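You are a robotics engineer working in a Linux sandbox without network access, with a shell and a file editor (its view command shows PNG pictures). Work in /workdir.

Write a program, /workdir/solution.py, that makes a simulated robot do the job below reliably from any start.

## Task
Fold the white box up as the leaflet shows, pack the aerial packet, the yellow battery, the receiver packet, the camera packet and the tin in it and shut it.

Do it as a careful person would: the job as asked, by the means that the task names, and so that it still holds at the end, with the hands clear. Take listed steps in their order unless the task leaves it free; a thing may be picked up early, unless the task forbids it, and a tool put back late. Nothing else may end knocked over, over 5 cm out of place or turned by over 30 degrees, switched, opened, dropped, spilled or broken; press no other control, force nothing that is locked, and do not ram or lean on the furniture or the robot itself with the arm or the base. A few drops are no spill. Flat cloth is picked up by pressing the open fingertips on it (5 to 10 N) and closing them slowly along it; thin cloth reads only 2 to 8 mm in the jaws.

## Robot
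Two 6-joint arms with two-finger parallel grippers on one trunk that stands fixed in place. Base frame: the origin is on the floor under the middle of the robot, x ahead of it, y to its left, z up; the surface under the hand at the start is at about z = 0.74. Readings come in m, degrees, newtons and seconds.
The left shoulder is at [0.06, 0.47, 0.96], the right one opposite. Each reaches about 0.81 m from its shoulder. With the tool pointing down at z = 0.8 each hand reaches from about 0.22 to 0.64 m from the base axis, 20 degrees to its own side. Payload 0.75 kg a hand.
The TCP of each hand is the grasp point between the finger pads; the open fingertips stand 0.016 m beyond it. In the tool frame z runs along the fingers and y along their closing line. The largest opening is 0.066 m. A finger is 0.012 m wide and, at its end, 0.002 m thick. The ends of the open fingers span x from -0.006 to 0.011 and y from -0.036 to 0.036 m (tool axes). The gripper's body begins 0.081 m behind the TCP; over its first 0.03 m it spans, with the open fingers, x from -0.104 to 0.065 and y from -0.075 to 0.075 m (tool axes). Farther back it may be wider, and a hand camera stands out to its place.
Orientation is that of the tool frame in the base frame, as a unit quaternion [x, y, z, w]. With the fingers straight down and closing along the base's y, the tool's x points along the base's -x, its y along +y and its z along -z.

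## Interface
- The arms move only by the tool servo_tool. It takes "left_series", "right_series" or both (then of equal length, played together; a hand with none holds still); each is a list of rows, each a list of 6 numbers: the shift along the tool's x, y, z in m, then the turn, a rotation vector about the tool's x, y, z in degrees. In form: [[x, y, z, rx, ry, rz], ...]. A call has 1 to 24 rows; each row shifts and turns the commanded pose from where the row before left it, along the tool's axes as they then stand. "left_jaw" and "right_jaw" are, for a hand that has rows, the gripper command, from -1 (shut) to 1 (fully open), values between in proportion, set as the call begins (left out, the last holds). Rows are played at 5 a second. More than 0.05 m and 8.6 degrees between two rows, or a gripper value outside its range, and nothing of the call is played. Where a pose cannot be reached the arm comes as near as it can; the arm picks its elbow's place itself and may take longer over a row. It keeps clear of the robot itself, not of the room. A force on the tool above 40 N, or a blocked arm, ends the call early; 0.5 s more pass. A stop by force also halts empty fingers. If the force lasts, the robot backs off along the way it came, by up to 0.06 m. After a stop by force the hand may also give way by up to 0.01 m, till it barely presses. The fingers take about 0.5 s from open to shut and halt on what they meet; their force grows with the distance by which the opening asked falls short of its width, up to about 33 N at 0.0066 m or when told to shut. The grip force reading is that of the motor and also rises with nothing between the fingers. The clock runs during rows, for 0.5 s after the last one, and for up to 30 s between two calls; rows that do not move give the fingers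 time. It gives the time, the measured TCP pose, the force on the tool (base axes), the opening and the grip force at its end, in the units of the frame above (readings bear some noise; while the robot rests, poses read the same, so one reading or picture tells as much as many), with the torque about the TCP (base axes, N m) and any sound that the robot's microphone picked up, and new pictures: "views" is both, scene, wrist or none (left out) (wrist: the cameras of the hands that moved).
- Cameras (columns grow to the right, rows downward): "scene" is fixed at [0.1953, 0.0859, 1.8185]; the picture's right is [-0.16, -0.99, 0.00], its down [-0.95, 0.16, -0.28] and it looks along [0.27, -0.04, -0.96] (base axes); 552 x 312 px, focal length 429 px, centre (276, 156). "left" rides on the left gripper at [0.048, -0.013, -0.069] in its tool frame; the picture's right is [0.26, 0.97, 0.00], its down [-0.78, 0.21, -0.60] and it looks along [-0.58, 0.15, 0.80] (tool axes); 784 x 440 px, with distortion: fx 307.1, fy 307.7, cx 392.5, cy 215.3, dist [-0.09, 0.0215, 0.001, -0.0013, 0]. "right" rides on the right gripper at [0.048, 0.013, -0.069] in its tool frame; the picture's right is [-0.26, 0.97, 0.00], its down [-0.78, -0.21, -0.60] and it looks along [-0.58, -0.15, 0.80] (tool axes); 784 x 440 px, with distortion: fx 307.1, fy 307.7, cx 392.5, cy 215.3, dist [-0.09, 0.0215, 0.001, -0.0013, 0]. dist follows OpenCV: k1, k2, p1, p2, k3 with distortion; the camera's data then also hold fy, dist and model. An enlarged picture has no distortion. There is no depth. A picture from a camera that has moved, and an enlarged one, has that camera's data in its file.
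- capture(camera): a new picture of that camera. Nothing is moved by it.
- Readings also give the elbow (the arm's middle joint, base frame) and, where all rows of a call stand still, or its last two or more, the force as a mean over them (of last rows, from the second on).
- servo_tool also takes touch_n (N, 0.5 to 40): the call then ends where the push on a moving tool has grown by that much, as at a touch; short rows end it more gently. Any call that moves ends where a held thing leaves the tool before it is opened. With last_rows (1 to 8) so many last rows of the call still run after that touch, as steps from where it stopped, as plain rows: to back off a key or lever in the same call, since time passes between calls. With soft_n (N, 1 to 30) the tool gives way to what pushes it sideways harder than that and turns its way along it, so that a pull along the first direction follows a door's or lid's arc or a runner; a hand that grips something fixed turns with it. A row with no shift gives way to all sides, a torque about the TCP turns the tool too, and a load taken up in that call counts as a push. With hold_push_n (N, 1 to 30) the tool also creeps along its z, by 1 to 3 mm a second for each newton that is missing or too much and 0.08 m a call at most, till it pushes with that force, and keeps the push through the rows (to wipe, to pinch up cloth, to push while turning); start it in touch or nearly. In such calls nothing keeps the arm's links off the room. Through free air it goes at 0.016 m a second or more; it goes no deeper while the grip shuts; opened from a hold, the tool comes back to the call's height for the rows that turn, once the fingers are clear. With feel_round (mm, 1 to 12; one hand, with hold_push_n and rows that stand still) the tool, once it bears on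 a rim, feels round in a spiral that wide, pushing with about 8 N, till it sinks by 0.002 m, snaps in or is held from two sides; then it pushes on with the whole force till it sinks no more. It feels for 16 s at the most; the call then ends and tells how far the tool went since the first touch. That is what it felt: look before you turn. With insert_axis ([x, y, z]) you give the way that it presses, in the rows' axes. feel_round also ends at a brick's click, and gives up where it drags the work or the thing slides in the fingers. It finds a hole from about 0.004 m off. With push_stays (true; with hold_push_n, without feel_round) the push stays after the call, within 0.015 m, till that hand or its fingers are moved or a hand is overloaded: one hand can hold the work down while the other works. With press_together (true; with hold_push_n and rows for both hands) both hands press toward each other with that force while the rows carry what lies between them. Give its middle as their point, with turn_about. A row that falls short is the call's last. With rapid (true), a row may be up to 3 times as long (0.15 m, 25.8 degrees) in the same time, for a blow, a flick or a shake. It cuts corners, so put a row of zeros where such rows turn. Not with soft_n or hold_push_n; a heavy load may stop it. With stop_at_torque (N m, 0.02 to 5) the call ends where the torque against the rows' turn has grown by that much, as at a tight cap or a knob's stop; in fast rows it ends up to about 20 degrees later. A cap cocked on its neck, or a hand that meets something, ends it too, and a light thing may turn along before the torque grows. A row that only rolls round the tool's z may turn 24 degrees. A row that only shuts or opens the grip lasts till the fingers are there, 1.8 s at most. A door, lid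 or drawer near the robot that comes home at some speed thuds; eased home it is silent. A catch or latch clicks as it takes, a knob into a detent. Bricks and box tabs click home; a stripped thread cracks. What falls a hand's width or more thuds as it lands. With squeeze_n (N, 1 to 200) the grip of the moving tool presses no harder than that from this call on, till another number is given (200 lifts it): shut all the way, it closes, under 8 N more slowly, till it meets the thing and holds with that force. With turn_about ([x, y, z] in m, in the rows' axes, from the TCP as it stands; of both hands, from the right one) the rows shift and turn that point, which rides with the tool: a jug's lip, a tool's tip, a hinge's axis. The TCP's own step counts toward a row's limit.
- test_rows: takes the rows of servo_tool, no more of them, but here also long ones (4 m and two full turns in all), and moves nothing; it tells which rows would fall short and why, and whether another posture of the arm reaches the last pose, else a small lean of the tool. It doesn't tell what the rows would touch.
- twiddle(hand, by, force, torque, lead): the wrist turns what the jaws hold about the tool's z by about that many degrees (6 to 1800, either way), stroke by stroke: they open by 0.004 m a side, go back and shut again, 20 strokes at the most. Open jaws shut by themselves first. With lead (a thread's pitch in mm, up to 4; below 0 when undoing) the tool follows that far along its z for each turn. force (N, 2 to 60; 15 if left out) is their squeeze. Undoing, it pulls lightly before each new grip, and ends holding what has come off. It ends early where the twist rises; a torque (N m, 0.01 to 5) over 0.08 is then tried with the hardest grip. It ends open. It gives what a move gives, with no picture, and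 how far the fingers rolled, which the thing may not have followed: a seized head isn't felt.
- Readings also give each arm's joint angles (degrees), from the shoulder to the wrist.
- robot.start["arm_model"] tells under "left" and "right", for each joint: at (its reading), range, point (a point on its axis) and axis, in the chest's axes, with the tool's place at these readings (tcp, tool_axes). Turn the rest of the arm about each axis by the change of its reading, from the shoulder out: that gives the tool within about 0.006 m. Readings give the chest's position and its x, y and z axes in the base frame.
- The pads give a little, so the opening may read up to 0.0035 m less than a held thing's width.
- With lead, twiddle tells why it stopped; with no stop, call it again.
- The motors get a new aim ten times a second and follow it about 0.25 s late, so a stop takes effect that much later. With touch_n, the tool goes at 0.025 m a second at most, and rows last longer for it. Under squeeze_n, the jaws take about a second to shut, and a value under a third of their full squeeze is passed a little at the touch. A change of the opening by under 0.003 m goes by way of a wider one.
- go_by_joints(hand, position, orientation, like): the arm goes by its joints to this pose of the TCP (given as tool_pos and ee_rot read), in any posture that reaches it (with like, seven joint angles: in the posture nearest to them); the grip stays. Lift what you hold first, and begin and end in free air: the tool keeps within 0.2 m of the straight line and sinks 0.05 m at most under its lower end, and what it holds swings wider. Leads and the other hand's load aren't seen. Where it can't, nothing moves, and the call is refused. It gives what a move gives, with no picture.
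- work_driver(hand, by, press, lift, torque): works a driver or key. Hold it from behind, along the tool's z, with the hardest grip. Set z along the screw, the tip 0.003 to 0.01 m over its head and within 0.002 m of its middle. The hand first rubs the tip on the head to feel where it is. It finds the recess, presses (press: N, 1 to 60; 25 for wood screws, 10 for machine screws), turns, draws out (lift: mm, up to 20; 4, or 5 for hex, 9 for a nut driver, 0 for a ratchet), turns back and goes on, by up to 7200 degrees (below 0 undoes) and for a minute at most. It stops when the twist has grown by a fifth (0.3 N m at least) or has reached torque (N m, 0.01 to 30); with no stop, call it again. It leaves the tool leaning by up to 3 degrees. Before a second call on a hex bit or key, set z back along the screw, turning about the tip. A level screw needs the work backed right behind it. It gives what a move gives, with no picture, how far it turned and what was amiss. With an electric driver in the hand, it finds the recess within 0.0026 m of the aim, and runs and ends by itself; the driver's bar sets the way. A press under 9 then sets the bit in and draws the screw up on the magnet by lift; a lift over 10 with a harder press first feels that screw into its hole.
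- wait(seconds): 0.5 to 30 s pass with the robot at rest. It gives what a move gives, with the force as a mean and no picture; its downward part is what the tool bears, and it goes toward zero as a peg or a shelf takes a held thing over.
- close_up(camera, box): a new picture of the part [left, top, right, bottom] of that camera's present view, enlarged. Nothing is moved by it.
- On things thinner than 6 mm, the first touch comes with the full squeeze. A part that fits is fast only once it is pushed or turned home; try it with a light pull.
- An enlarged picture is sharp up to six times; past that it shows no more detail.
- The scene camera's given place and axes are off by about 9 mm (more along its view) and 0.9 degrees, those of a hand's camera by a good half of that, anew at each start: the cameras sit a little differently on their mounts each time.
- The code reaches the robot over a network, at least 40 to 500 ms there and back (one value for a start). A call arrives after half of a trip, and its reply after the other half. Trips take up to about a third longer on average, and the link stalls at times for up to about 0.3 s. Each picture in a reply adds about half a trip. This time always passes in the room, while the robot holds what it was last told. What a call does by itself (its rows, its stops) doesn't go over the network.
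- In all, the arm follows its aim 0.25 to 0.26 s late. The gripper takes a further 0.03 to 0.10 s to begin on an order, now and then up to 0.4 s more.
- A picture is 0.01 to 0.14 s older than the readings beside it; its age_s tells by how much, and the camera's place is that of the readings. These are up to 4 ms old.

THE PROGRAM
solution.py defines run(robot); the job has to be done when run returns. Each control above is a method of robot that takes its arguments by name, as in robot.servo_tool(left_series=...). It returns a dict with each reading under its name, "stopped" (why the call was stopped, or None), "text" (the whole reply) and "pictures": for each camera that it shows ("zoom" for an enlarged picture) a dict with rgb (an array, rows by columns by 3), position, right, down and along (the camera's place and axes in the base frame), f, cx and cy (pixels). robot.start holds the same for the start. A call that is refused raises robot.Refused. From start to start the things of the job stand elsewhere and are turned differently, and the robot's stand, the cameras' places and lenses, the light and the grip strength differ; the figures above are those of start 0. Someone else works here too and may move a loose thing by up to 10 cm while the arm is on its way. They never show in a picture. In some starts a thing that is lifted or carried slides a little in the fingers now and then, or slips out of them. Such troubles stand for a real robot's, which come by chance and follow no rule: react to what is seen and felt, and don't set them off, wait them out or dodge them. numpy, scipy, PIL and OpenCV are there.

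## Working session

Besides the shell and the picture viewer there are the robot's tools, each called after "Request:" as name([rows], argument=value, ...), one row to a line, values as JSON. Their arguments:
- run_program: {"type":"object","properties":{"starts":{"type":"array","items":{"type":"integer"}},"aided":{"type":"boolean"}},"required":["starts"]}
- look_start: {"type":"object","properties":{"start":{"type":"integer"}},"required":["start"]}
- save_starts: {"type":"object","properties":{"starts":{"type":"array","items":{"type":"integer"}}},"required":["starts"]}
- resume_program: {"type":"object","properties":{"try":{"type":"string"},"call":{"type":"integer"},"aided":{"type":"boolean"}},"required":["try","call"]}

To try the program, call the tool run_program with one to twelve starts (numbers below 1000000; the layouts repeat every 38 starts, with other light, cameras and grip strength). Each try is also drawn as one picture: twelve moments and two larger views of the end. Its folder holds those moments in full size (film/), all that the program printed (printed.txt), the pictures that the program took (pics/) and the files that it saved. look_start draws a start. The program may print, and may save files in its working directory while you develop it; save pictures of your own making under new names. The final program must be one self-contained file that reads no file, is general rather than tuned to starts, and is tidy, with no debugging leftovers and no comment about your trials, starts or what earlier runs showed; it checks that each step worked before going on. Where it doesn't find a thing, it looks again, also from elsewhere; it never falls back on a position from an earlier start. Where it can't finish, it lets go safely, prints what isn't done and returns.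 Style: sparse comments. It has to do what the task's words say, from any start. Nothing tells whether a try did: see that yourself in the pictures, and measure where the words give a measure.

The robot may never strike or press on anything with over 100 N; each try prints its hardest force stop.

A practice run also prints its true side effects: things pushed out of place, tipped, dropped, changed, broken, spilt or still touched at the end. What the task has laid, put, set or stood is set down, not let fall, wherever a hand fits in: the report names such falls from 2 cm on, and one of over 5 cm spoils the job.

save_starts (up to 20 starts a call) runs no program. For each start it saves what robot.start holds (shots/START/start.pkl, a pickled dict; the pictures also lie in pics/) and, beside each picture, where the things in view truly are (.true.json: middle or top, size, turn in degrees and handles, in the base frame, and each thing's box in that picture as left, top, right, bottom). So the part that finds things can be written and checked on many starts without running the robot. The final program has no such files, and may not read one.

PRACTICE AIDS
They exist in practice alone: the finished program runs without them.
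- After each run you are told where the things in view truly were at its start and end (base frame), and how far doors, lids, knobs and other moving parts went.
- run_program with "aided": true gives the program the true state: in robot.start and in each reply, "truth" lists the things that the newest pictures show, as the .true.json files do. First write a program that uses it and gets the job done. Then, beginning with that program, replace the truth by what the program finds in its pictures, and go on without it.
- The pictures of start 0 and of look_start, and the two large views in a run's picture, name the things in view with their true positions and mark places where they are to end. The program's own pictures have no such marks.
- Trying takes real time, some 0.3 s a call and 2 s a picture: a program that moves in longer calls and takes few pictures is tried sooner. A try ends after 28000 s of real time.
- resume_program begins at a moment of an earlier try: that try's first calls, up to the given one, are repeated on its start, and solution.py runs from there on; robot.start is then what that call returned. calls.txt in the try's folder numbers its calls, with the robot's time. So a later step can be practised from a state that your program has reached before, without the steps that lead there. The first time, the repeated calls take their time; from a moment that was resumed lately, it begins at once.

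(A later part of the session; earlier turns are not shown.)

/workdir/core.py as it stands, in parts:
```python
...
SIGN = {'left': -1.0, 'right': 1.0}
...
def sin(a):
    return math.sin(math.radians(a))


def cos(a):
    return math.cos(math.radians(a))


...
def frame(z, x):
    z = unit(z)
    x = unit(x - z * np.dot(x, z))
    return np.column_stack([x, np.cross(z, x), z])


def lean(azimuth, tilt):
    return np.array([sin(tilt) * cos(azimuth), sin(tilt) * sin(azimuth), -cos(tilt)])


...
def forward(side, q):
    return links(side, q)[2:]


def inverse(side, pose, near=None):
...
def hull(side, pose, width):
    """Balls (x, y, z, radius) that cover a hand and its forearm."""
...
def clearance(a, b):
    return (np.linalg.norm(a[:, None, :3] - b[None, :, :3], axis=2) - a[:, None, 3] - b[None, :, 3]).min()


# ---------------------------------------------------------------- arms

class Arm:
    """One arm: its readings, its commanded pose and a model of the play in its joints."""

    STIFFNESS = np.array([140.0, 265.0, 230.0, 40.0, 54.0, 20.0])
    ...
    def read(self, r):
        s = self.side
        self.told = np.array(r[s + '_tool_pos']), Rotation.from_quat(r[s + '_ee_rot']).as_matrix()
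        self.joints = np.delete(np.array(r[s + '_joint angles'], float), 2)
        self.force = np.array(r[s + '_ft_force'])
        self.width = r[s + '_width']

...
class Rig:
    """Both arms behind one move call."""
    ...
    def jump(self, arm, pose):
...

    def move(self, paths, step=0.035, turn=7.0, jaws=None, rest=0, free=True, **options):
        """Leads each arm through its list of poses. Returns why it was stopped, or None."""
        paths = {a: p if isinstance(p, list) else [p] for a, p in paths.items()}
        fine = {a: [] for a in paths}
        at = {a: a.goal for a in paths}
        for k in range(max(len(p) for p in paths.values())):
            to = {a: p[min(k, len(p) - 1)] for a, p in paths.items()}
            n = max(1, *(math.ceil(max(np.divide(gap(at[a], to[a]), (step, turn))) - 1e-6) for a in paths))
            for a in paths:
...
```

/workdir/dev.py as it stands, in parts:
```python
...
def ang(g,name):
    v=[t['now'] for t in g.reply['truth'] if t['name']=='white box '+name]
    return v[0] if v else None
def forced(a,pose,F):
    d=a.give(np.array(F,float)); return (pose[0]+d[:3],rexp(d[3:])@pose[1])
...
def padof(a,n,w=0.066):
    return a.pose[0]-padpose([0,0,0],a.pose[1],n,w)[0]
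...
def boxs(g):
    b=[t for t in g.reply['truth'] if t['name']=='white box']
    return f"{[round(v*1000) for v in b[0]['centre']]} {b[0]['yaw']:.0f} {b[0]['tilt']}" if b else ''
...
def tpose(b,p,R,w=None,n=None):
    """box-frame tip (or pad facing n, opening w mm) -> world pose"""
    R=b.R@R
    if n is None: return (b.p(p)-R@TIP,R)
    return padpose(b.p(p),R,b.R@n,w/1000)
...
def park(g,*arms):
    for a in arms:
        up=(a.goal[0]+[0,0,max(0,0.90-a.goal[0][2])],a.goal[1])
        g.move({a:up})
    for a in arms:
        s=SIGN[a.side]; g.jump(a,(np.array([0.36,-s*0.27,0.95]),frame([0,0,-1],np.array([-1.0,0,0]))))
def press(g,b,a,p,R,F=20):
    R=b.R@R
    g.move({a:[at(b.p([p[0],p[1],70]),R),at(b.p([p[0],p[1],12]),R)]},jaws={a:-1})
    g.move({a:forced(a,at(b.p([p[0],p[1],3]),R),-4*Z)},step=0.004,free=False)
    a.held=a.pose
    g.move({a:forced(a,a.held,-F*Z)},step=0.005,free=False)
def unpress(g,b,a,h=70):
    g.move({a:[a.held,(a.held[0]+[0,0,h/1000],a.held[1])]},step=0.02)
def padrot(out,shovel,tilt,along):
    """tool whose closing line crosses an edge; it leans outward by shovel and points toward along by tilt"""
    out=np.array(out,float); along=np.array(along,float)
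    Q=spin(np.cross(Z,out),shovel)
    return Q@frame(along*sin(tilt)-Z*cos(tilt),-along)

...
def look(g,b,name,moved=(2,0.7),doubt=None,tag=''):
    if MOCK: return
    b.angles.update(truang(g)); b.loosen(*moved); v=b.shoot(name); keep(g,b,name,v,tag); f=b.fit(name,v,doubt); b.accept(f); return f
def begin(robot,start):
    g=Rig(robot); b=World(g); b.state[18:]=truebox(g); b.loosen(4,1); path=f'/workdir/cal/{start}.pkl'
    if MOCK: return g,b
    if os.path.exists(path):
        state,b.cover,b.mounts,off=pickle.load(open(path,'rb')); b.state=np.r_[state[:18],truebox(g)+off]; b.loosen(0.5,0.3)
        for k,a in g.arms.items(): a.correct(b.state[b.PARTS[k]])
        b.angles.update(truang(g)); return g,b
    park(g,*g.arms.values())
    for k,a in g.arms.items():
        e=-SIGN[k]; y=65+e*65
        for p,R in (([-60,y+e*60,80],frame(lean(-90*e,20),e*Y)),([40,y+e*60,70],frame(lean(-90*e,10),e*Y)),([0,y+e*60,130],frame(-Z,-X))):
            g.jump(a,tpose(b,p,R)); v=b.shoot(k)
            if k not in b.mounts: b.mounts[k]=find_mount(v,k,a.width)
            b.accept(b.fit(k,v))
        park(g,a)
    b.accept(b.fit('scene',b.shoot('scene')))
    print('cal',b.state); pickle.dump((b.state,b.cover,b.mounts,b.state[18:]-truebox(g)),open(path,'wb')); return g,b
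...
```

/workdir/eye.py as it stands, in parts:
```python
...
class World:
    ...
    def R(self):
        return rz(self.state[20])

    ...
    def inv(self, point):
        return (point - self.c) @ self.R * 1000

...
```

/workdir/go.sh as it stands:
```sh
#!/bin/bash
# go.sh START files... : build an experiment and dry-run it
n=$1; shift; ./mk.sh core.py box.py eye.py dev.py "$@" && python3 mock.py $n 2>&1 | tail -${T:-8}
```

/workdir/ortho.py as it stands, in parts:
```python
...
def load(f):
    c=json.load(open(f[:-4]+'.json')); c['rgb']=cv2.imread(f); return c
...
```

View /workdir/v/a.png

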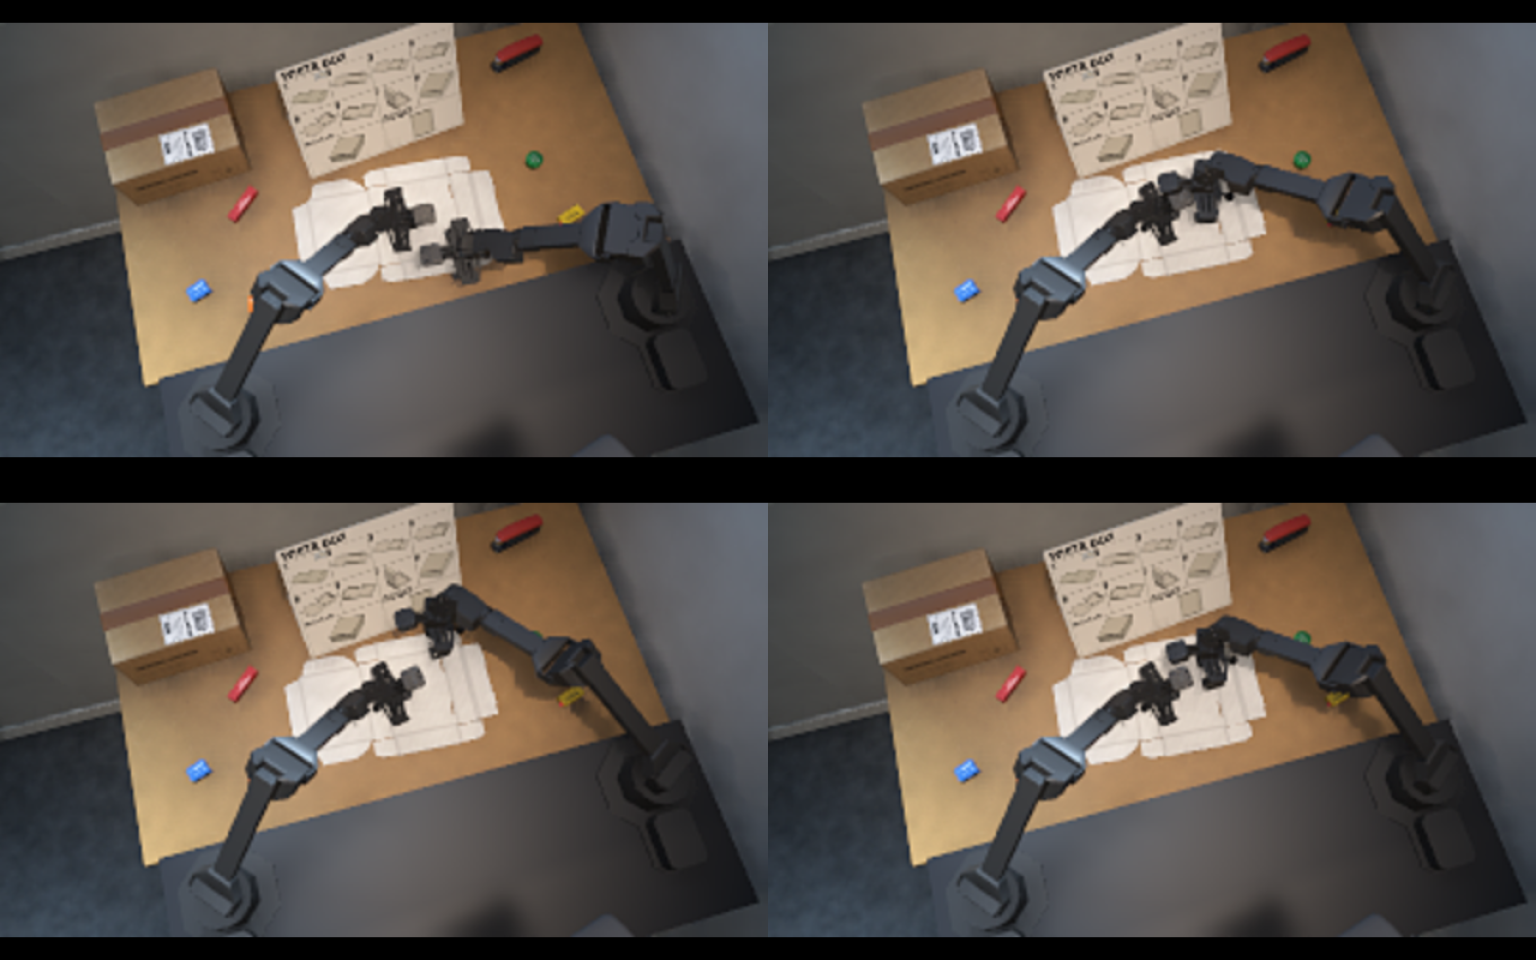

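```bash
cd /workdir
python3 - <<'E'
s=open('core.py').read()
s=s.replace('''    def move(self, paths''','''    def room(self, arm, poses):
        """The least distance from the other hand on a way by joints through these poses."""
        other = next(a for a in self.arms.values() if a is not arm)
        still = hull(other.side, other.pose, other.width)
        stops = [arm.q] + [inverse(arm.side, pose) for pose in poses]
        if any(q is None for q in stops):
            return -1
        return min(clearance(hull(arm.side, forward(arm.side, q), arm.width), still)
                   for a, b in zip(stops, stops[1:]) for q in np.linspace(a, b, 12))

    def travel(self, arm, pose):
        """Goes through free air to a pose, round the other hand if need be."""
        aside = np.array([0, -0.13 * SIGN[arm.side], 0.03])
        out, back = (arm.goal[0] + aside, arm.goal[1]), (pose[0] + aside, pose[1])
        ways = [[pose], [out, back, pose], [out, REST[arm.side], back, pose], [REST[arm.side], pose]]
        enough = min(0.025, self.room(arm, [arm.pose]), -1 if inverse(arm.side, pose) is None else self.apart(arm, pose)) - 0.003
        for stop in next((w for w in ways if self.room(arm, w) >= enough), max(ways, key=lambda w: self.room(arm, w))):
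            self.jump(arm, stop)

    def apart(self, arm, pose):
        other = next(a for a in self.arms.values() if a is not arm)
        return clearance(hull(arm.side, pose, arm.width), hull(other.side, other.pose, other.width))

    def move(self, paths''')
s=s.replace('''# ---------------------------------------------------------------- arms
''','''# ---------------------------------------------------------------- arms

REST = {side: (np.array([0.36, -0.27 * s, 0.95]), np.diag([-1.0, 1, -1])) for side, s in SIGN.items()}

''')
open('core.py','w').write(s)
s=open('dev.py').read()
s=s.replace("def begin(robot,start):\n    g=Rig(robot)","""class Loud(Rig):
    def take(s,r):
        if r['stopped']: print('!!',r['stopped'][:110])
        for l in r['text'].split('\\n'):
            if 'click' in l or 'thud' in l or 'out of reach' in l: print('>>',l[:110])
        return Rig.take(s,r)
def begin(robot,start):
    g=Loud(robot)""")
s=s.replace("s=SIGN[a.side]; g.jump(a,(np.array([0.36,-s*0.27,0.95]),frame([0,0,-1],np.array([-1.0,0,0]))))","g.travel(a,REST[a.side])")
s=s.replace("def press(g,b,a,p,R,F=20):","def brace(g,b,a,F):\n    g.move({a:forced(a,a.held,b.R@np.array(F,float))},step=0.005,free=False)\ndef press(g,b,a,p,R,F=20):")
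open('dev.py','w').write(s)
E
cat > e20.py <<'E'
def lifttest(g,b,a,crease,out,rho,RR,N,top):
    crease=np.array([*crease,0.0]); out=np.array(out,float)
    def tip(): t=b.inv(padof(a,-b.R@out,a.width))-crease; return np.array([t@out,t[2]])
    def pose(u,z): return tpose(b,crease+u*out+z*Z,RR,66,-out)
    def fp(u,z,fu,fz): return forced(a,pose(u,z),b.R@(fu*out+fz*Z))
    def FF(): F=b.R.T@a.force; return f'({F@out:.0f},{F[2]:.0f})'
    name='left side' if out[0]<0 else 'right side'
    u=rho+4
    g.move({a:[pose(u,40),pose(u,20)]},jaws={a:1}); look(g,b,a.side); g.move({a:pose(u,5)},step=0.005)
    for z in np.arange(3,-6,-1.5):
        g.move({a:pose(u,z)},free=False)
        if a.force[2]>6: break
    z0=tip()[1]
    for i in range(8):
        up=tip()[0]; g.move({a:fp(up-1,z0,-min(3*i+3,N-2),0)},step=0.004,free=False)
        if 3*i+3>=N-2 and up-tip()[0]<0.6: break
    u0=tip()[0]; o=f'N{N} z0 {z0:.1f} at {tip()} {FF()} a={ang(g,name)}|'
    def P(th):
        n=N*np.clip((75-th)/40,0,1); t=1+th/40
        return fp(u0-rho+rho*cos(th),z0+rho*sin(th),-n*cos(th)-t*sin(th),-n*sin(th)+t*cos(th))
    for th in np.arange(6,top+1,4):
        g.move({a:P(th)},step=0.004,free=False); t=tip(); o+=f' {t[1]:.1f}:{ang(g,name)}{FF()}'
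        if np.hypot(t[0]-u0+rho,t[1])<rho-7: break
    t=tip(); g.move({a:[pose(t[0]+3,t[1]+2),pose(u0+8,t[1]+4),pose(u0+5,40)]},step=0.01); print(o,'| set',ang(g,name),boxs(g))
def run(robot):
    g,b=begin(robot,9); L,R=g.arms['left'],g.arms['right']
    RL=frame(lean(-70,42),Y)
    g.travel(L,tpose(b,[0,70,130],RL)); press(g,b,L,[0,15],RL,28)
    for sg,RR in ((-1,padrot(-X,8,12,Y)),(1,padrot(X,0,25,Y))):
        brace(g,b,L,[sg*5,0,-28])
        g.travel(R,tpose(b,[sg*150,-50,110],RR,66,-sg*X))
        for N in (15,10): lifttest(g,b,R,(sg*101.5,-40),sg*X,48.2,RR,N,34)
        g.move({R:tpose(b,[sg*150,-50,110],RR,66,-sg*X)})
    park(g,R); unpress(g,b,L); park(g,L)
E
./go.sh 9 e20.py
```

```text
  call 34 right ['hands -9']
  call 35 right ['hands -13']
  call 36 right ['hands -14']
  call 37 right ['hands -11']
  call 38 right ['hands -3']
  call 41 left ['table']
  call 72 left ['table']
mock ok: calls 75 time 148 pictures 0
```

Request:
run_program(starts=[9], aided=true)

```text
start 9: the program ran to its end; ended at 125 s after 94 calls; force stops 0; side effects: none; picture: runs/030_start9/film.png
truly, at the start (base frame, m): white box middle [0.406, -0.065, 0.741], turned -5.0 degrees; aerial packet middle [0.555, 0.364, 0.751], turned 133.0 degrees; white box inside top [0.407, -0.064, 0.743], turned -5.0 degrees; yellow battery middle [0.314, -0.41, 0.75], turned 108.0 degrees; receiver packet middle [0.301, 0.372, 0.75], turned -95.0 degrees; camera packet middle [0.367, 0.508, 0.751], turned -70.0 degrees; tin middle [0.48, -0.374, 0.751], turned -159.0 degrees; white box lid flap middle [0.432, 0.236, 0.741], turned to 0.0 degrees (shut 90.0, open 0.0); white box lid middle [0.424, 0.14, 0.741], turned to 0.0 degrees (shut 90.0, open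 0.0); white box left lid wing middle [0.309, 0.153, 0.741], turned to 0.0 degrees (shut 90.0, open 0.0); white box right lid wing middle [0.539, 0.134, 0.741], turned to 0.0 degrees (shut 90.0, open 0.0); white box left front ear middle [0.272, -0.162, 0.741], turned to -0.0 degrees (shut 90.0, open 0.0); white box back wall middle [0.415, 0.04, 0.741], turned to -0.0 degrees (shut 90.0, open 0.0); white box front wall middle [0.397, -0.171, 0.741], turned to -0.0 degrees (shut 90.0, open 0.0); white box wall top middle [0.395, -0.198, 0.741], turned to -0.0 degrees (shut 90.0, open 0.0); white box left side middle [0.281, -0.055, 0.741], turned to 0.0 degrees (shut 90.0, open 0.0)
truly, at the end (base frame, m): white box middle [0.407, -0.064, 0.741], turned -4.0 degrees; aerial packet middle [0.555, 0.364, 0.751], turned 133.0 degrees; white box inside top [0.408, -0.062, 0.743], turned -4.0 degrees; yellow battery middle [0.314, -0.41, 0.75], turned 108.0 degrees; receiver packet middle [0.301, 0.372, 0.75], turned -95.0 degrees; camera packet middle [0.367, 0.508, 0.751], turned -70.0 degrees; tin middle [0.48, -0.374, 0.751], turned -159.0 degrees; white box inner wall middle [0.395, -0.224, 0.742], turned to -0.0 degrees (shut 90.0, open 0.0); white box wall top middle [0.397, -0.197, 0.742], turned to -0.0 degrees (shut 90.0, open 0.0); white box lid flap middle [0.43, 0.237, 0.741], turned to 0.0 degrees (shut 90.0, open 0.0); white box front wall middle [0.399, -0.17, 0.742], turned to 0.0 degrees (shut 90.0, open 0.0); white box left front ear middle [0.275, -0.162, 0.747], turned to -0.0 degrees (shut 90.0, open 0.0); white box left lid wing middle [0.308, 0.154, 0.742], turned to 0.0 degrees (shut 90.0, open 0.0); white box lid middle [0.423, 0.142, 0.742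], turned to -0.0 degrees (shut 90.0, open 0.0); white box right front ear middle [0.524, -0.181, 0.742], turned to 0.1 degrees (shut 90.0, open 0.0); white box left side middle [0.283, -0.055, 0.747], turned to 14.1 degrees (shut 90.0, open 0.0)
truly, parts that move: white box lid flap turns from 90 (shut) to 0 (open) degrees: 0 at the start, 0 to 0 on the way, 0 at the end; white box lid turns from 90 (shut) to 0 (open) degrees: 0 at the start, 0 to 0 on the way, -0 at the end; white box left lid wing turns from 90 (shut) to 0 (open) degrees: 0 at the start, 0 to 0 on the way, 0 at the end; white box right lid wing turns from 90 (shut) to 0 (open) degrees: 0 at the start, 0 to 0 on the way, 0 at the end; white box left front ear turns from 90 (shut) to 0 (open) degrees: -0 at the start, -0 to -0 on the way, -0 at the end; white box back wall turns from 90 (shut) to 0 (open) degrees: -0 at the start, -0 to 0.1 on the way, 0 at the end; white box front wall turns from 90 (shut) to 0 (open) degrees: -0 at the start, -0 to -0 on the way, 0 at the end; white box wall top turns from 90 (shut) to 0 (open) degrees: -0 at the start, -0 to -0 on the way, -0 at the end
N15 z0 0.1 at [46.9  0.6] (22,-0) a=0.3| 0.7:0.5(20,-3) 1.6:1.1(21,-4) 3.3:3.4(20,-5) 7.7:8.5(19,-4) 9.0:10.7(17,-4) 12.1:14.2(17,-4) 14.9:17.4(17,-3) 18.4:21.6(19,-1) | set 5.8 [407, -65, 741] -4 0
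N10 z0 0.5 at [47.4  0.9] (14,2) a=4.4| 5.2:9.3(12,-3) 6.5:11.2(14,-1) 8.5:13.6(12,-3) 14.2:20.3(13,-4) 15.5:23.1(13,-4) 19.6:27.8(11,-4) 21.7:31.4(11,-3) 25.9:36.7(11,-2) | set 14.1 [407, -65, 741] -4 0
N15 z0 3.1 at [-80.4   3.1] (9,2) a=0.1| 3.7:0.1(16,-1) | set 0.1 [407, -64, 741] -4 0
N10 z0 2.8 at [-38.8   3. ] (7,2) a=0.1| 3.4:0.1(6,-1) | set 0.1 [407, -64, 741] -4 0
```

```bash
cd /workdir && ls && cat core.py
```

```text
__pycache__
a1.py
a2.py
a3.py
a4.py
a5.py
box.py
cal
core.py
dev.py
e1.py
e10.py
e11.py
e12.py
e13.py
e14.py
e15.py
e16.py
e17.py
e18.py
e19.py
e2.py
e20.py
e3.py
e4.py
e5.py
e6.py
e7.py
e8.py
e9.py
eye.py
flat.py
go.sh
kin.py
lay.py
mk.sh
mock.py
mont.py
off.py
ortho.py
pics
pr.sh
runs
shots
solution.py
start0
v
import math
import numpy as np
import cv2
from scipy.spatial.transform import Rotation

TABLE = 0.74
SIGN = {'left': -1.0, 'right': 1.0}
SHOULDER = {'left': np.array([0.06, 0.47, 0.96]), 'right': np.array([0.06, -0.47, 0.96])}
LIMITS = np.array([[-175, 175], [-104, 70], [2, 178], [-175, 175], [-105, 126], [-175, 175]], float)
UPPER, FORE, WRIST = np.array([0.0595, 0.0, 0.3]), 0.3, 0.1997
TIP = np.array([0.003, 0.0, 0.016])


class Trouble(Exception):
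    pass


# ---------------------------------------------------------------- geometry

def sin(a):
    return math.sin(math.radians(a))


def cos(a):
    return math.cos(math.radians(a))


def ry(a):
    return np.array([[cos(a), 0, sin(a)], [0, 1, 0], [-sin(a), 0, cos(a)]])


def rz(a):
    return np.array([[cos(a), -sin(a), 0], [sin(a), cos(a), 0], [0, 0, 1]])


def rexp(v):
    return cv2.Rodrigues(np.asarray(v, float))[0]


def rlog(R):
    return Rotation.from_matrix(R).as_rotvec()


def unit(v):
    v = np.asarray(v, float)
    return v / np.linalg.norm(v)


def wrap(a):
    return (a + 180) % 360 - 180


def frame(z, x):
    z = unit(z)
    x = unit(x - z * np.dot(x, z))
    return np.column_stack([x, np.cross(z, x), z])


def lean(azimuth, tilt):
    return np.array([sin(tilt) * cos(azimuth), sin(tilt) * sin(azimuth), -cos(tilt)])


def links(side, q):
    s = SIGN[side]
    R = rz(s * q[0]) @ ry(q[1])
    elbow = SHOULDER[side] + R @ UPPER
    R = R @ ry(q[2])
    wrist = elbow + FORE * R[:, 2]
    R = R @ rz(s * q[3]) @ ry(q[4]) @ rz(s * q[5])
    return elbow, wrist, wrist + WRIST * R[:, 2], R


def forward(side, q):
    return links(side, q)[2:]


def inverse(side, pose, near=None):
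    p, R = pose
    s = SIGN[side]
    w = p - WRIST * R[:, 2] - SHOULDER[side]
    a, off = math.hypot(UPPER[0], UPPER[2]), math.atan2(UPPER[0], UPPER[2])
    d = np.linalg.norm(w)
    if d > a + FORE - 0.002 or d < 0.1:
        return None
    q0 = math.degrees(math.atan2(w[1], w[0]))
    q1 = math.degrees(math.atan2(math.hypot(w[0], w[1]), w[2]) - math.acos((d * d + a * a - FORE ** 2) / (2 * a * d)) - off)
    q2 = math.degrees(math.acos((d * d - a * a - FORE ** 2) / (2 * a * FORE)) + off)
    M = (rz(q0) @ ry(q1 + q2)).T @ R
    q3 = math.degrees(math.atan2(M[1, 2], M[0, 2]))
    q4 = math.degrees(math.acos(min(1.0, max(-1.0, M[2, 2]))))
    q5 = math.degrees(math.atan2(M[2, 1], -M[2, 0]))
    q = np.array([s * q0, q1, q2, s * q3, q4, s * q5])
    if near is None:
        return q
    both = [q, q * [1, 1, 1, 1, -1, 1] + [0, 0, 0, 180, 0, 180]]
    both = [near + wrap(c - near) for c in both]
    return min(both, key=lambda c: abs(c - near)[3:].sum())


def jacobian(side, q):
    p, R = forward(side, q)
    J = np.zeros((6, 6))
    for i, e in enumerate(np.eye(6)):
        p1, R1 = forward(side, q + 0.01 * e)
        J[:, i] = np.r_[p1 - p, rlog(R1 @ R.T)] / math.radians(0.01)
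    return J


def blend(a, b, t):
    return a[0] + t * (b[0] - a[0]), a[1] @ rexp(t * rlog(a[1].T @ b[1]))


def gap(a, b):
    return np.linalg.norm(a[0] - b[0]), math.degrees(np.linalg.norm(rlog(a[1].T @ b[1])))


def hull(side, pose, width):
    """Balls (x, y, z, radius) that cover a hand and its forearm."""
    balls = [(0, y, -0.098, 0.03) for y in (-0.046, 0, 0.046)]
    balls += [(-0.076, 0, -0.105, 0.033), (-0.04, 0, -0.11, 0.026), (0.05, 0.013 * SIGN[side], -0.075, 0.018),
              (0, 0, -0.14, 0.042), (0, 0, -0.2, 0.05)]
    for s in (-1, 1):
        balls += [(0.002, s * (width / 2 + y), z, r) for y, z, r in
                  ((0.001, 0.011, 0.006), (0.002, -0.002, 0.008), (0.004, -0.02, 0.011), (0.007, -0.045, 0.016), (0.009, -0.07, 0.021))]
    balls = np.array(balls)
    balls[:, :3] = balls[:, :3] @ pose[1].T + pose[0]
    q = inverse(side, pose)
    if q is None:
        return balls
    elbow, wrist = links(side, q)[:2]
    return np.vstack([balls] + [np.r_[wrist + t * (elbow - wrist), 0.045] for t in (0.2, 0.4, 0.6)])


def clearance(a, b):
    return (np.linalg.norm(a[:, None, :3] - b[None, :, :3], axis=2) - a[:, None, 3] - b[None, :, 3]).min()


# ---------------------------------------------------------------- arms

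REST = {side: (np.array([0.36, -0.27 * s, 0.95]), np.diag([-1.0, 1, -1])) for side, s in SIGN.items()}


class Arm:
    """One arm: its readings, its commanded pose and a model of the play in its joints."""

    STIFFNESS = np.array([140.0, 265.0, 230.0, 40.0, 54.0, 20.0])

    def __init__(self, side, reading):
        self.side = side
        self.offset, self.heading = np.zeros(6), np.zeros(6)
        self.read(reading)
        self.halt()
        self.jaw = 1.0

    def read(self, r):
        s = self.side
        self.told = np.array(r[s + '_tool_pos']), Rotation.from_quat(r[s + '_ee_rot']).as_matrix()
        self.joints = np.delete(np.array(r[s + '_joint angles'], float), 2)
        self.force = np.array(r[s + '_ft_force'])
        self.width = r[s + '_width']

    @property
    def q(self):
        return self.joints + self.offset

    @property
    def pose(self):
        return forward(self.side, self.q)

    def halt(self):
        self.command, self.goal = self.told, self.pose

    def correct(self, offset):
        """Takes on new joint offsets; the goal stays the place that the arm was sent to."""
        q = inverse(self.side, self.goal, self.q)
        self.goal = forward(self.side, (self.q if q is None else q) + offset - self.offset)
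        self.offset = offset

    def aim(self, q, heading):
        return forward(self.side, q - self.offset - self.lag(q, heading))

    def lag(self, q, heading):
        """Where the joints come to rest relative to their command."""
        elbow, wrist, tcp, _ = links(self.side, q)
        out = rz(SIGN[self.side] * q[0])[:, 0]
        r1, r2, r3 = (elbow - SHOULDER[self.side]) @ out, (wrist - elbow) @ out, (tcp - wrist) @ out
        load1, load2 = 2.07 * r1 + 1.26 * r2 + 0.44 * r3, 1.26 * r2 + 0.44 * r3
        rising = np.array([-0.13, 0.6 * load1 - 0.3, -0.2, 0, -0.2, 0])
        falling = np.array([0.2, 3.2 * load1 - 0.3, 0.15 + 1.5 * load2, 0, 0.2, 0])
        lag = np.where(heading > 0, rising, np.where(heading < 0, falling, (rising + falling) / 2))
        if abs(q[4]) < 10:
            lag[4] = 0
        return lag

    def anchor(self):
        """After a move through free air the readings tell where the command stands."""
        self.command = self.aim(self.q, self.heading)

    def commands(self, poses):
        """For each wanted pose: a command that takes up the play (or None), and the command that gets there."""
        out, q = [], self.q.copy()
        last = inverse(self.side, self.goal, q)
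        last = q if last is None else last
        for pose in poses:
            want = inverse(self.side, pose, last)
            if want is None:
                raise Trouble('a pose is out of reach')
            moves = abs(want - q) > 0.08
            heading = np.where(moves, np.sign(want - q), self.heading)
            turned = (heading != self.heading)[1:3].any()
            self.heading = heading
            first = self.aim(last, heading) if turned else None
            out.append((first, self.aim(want, heading)))
            q, last = np.where(moves, want, q), want
        return out

    def give(self, force):
        """The offset of the wanted pose that makes the tool exert this force."""
        J = jacobian(self.side, self.q)
        return J @ ((J[:3].T @ force) / self.STIFFNESS)


class Rig:
    """Both arms behind one move call."""

    def __init__(self, robot):
        self.robot = robot
        self.arms = {s: Arm(s, robot.start) for s in SIGN}
        self.reply = robot.start
        self.heard = []

    def take(self, reply):
        self.reply = reply
        for arm in self.arms.values():
            arm.read(reply)
        self.heard += [line for line in reply['text'].split('\n') if 'click' in line]
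        return reply

    def jump(self, arm, pose):
        q = inverse(arm.side, pose)
        if q is None:
            raise Trouble('a pose is out of reach')
        aim = arm.aim(q, np.zeros(6))
        self.take(self.robot.go_by_joints(hand=arm.side, position=aim[0].tolist(), like=np.insert(q, 2, 0).tolist(),
                                          orientation=Rotation.from_matrix(aim[1]).as_quat().tolist()))
        arm.command, arm.goal, arm.heading = aim, pose, np.zeros(6)

    def room(self, arm, poses):
        """The least distance from the other hand on a way by joints through these poses."""
        other = next(a for a in self.arms.values() if a is not arm)
        still = hull(other.side, other.pose, other.width)
        stops = [arm.q] + [inverse(arm.side, pose) for pose in poses]
        if any(q is None for q in stops):
            return -1
        return min(clearance(hull(arm.side, forward(arm.side, q), arm.width), still)
                   for a, b in zip(stops, stops[1:]) for q in np.linspace(a, b, 12))

    def travel(self, arm, pose):
        """Goes through free air to a pose, round the other hand if need be."""
        aside = np.array([0, -0.13 * SIGN[arm.side], 0.03])
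        out, back = (arm.goal[0] + aside, arm.goal[1]), (pose[0] + aside, pose[1])
        ways = [[pose], [out, back, pose], [out, REST[arm.side], back, pose], [REST[arm.side], pose]]
        enough = min(0.025, self.room(arm, [arm.pose]), -1 if inverse(arm.side, pose) is None else self.apart(arm, pose)) - 0.003
        for stop in next((w for w in ways if self.room(arm, w) >= enough), max(ways, key=lambda w: self.room(arm, w))):
            self.jump(arm, stop)

    def apart(self, arm, pose):
        other = next(a for a in self.arms.values() if a is not arm)
        return clearance(hull(arm.side, pose, arm.width), hull(other.side, other.pose, other.width))

    def move(self, paths, step=0.035, turn=7.0, jaws=None, rest=0, free=True, **options):
        """Leads each arm through its list of poses. Returns why it was stopped, or None."""
        paths = {a: p if isinstance(p, list) else [p] for a, p in paths.items()}
        fine = {a: [] for a in paths}
        at = {a: a.goal for a in paths}
        for k in range(max(len(p) for p in paths.values())):
            to = {a: p[min(k, len(p) - 1)] for a, p in paths.items()}
            n = max(1, *(math.ceil(max(np.divide(gap(at[a], to[a]), (step, turn))) - 1e-6) for a in paths))
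            for a in paths:
                fine[a] += [blend(at[a], to[a], (i + 1) / n) for i in range(n)]
            at = to
        planned = {a: a.commands(fine[a]) for a in paths}
        series = {a: [a.command] for a in paths}
        for k in range(len(next(iter(fine.values())))):
            if any(planned[a][k][0] is not None for a in paths):
                self.extend(series, {a: planned[a][k][0] or series[a][-1] for a in paths})
            self.extend(series, {a: planned[a][k][1] for a in paths})
        rows = {a: [[float(v) for v in np.r_[u[1].T @ (w[0] - u[0]), np.degrees(rlog(u[1].T @ w[1]))]]
                    for u, w in zip(s, s[1:])] + [[0.0] * 6] * rest for a, s in series.items()}
        for a, value in (jaws or {}).items():
            a.jaw = options[a.side + '_jaw'] = float(value)
        views = options.pop('views', 'none')
        total = len(next(iter(rows.values())))
        for i in range(0, total, 24):
            chunk = {a.side + '_series': r[i:i + 24] for a, r in rows.items()}
            reply = self.take(self.robot.servo_tool(**chunk, **options, views=views if i + 24 >= total else 'none'))
            short = 'out of reach' in reply['text']
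            if reply['stopped'] or short:
                for a in self.arms.values() if reply['stopped'] else paths:
                    a.halt()
                return reply['stopped'] or [line for line in reply['text'].split('\n') if 'out of reach' in line][0]
        for a in paths:
            a.command, a.goal = series[a][-1], at[a]
            if free:
                a.anchor()
        return None

    @staticmethod
    def extend(series, to):
        n = max(1, *(math.ceil(max(np.divide(gap(s[-1], to[a]), (0.049, 8.4)))) for a, s in series.items()))
        for a, s in series.items():
            last = s[-1]
            s += [blend(last, to[a], (i + 1) / n) for i in range(n)]
```

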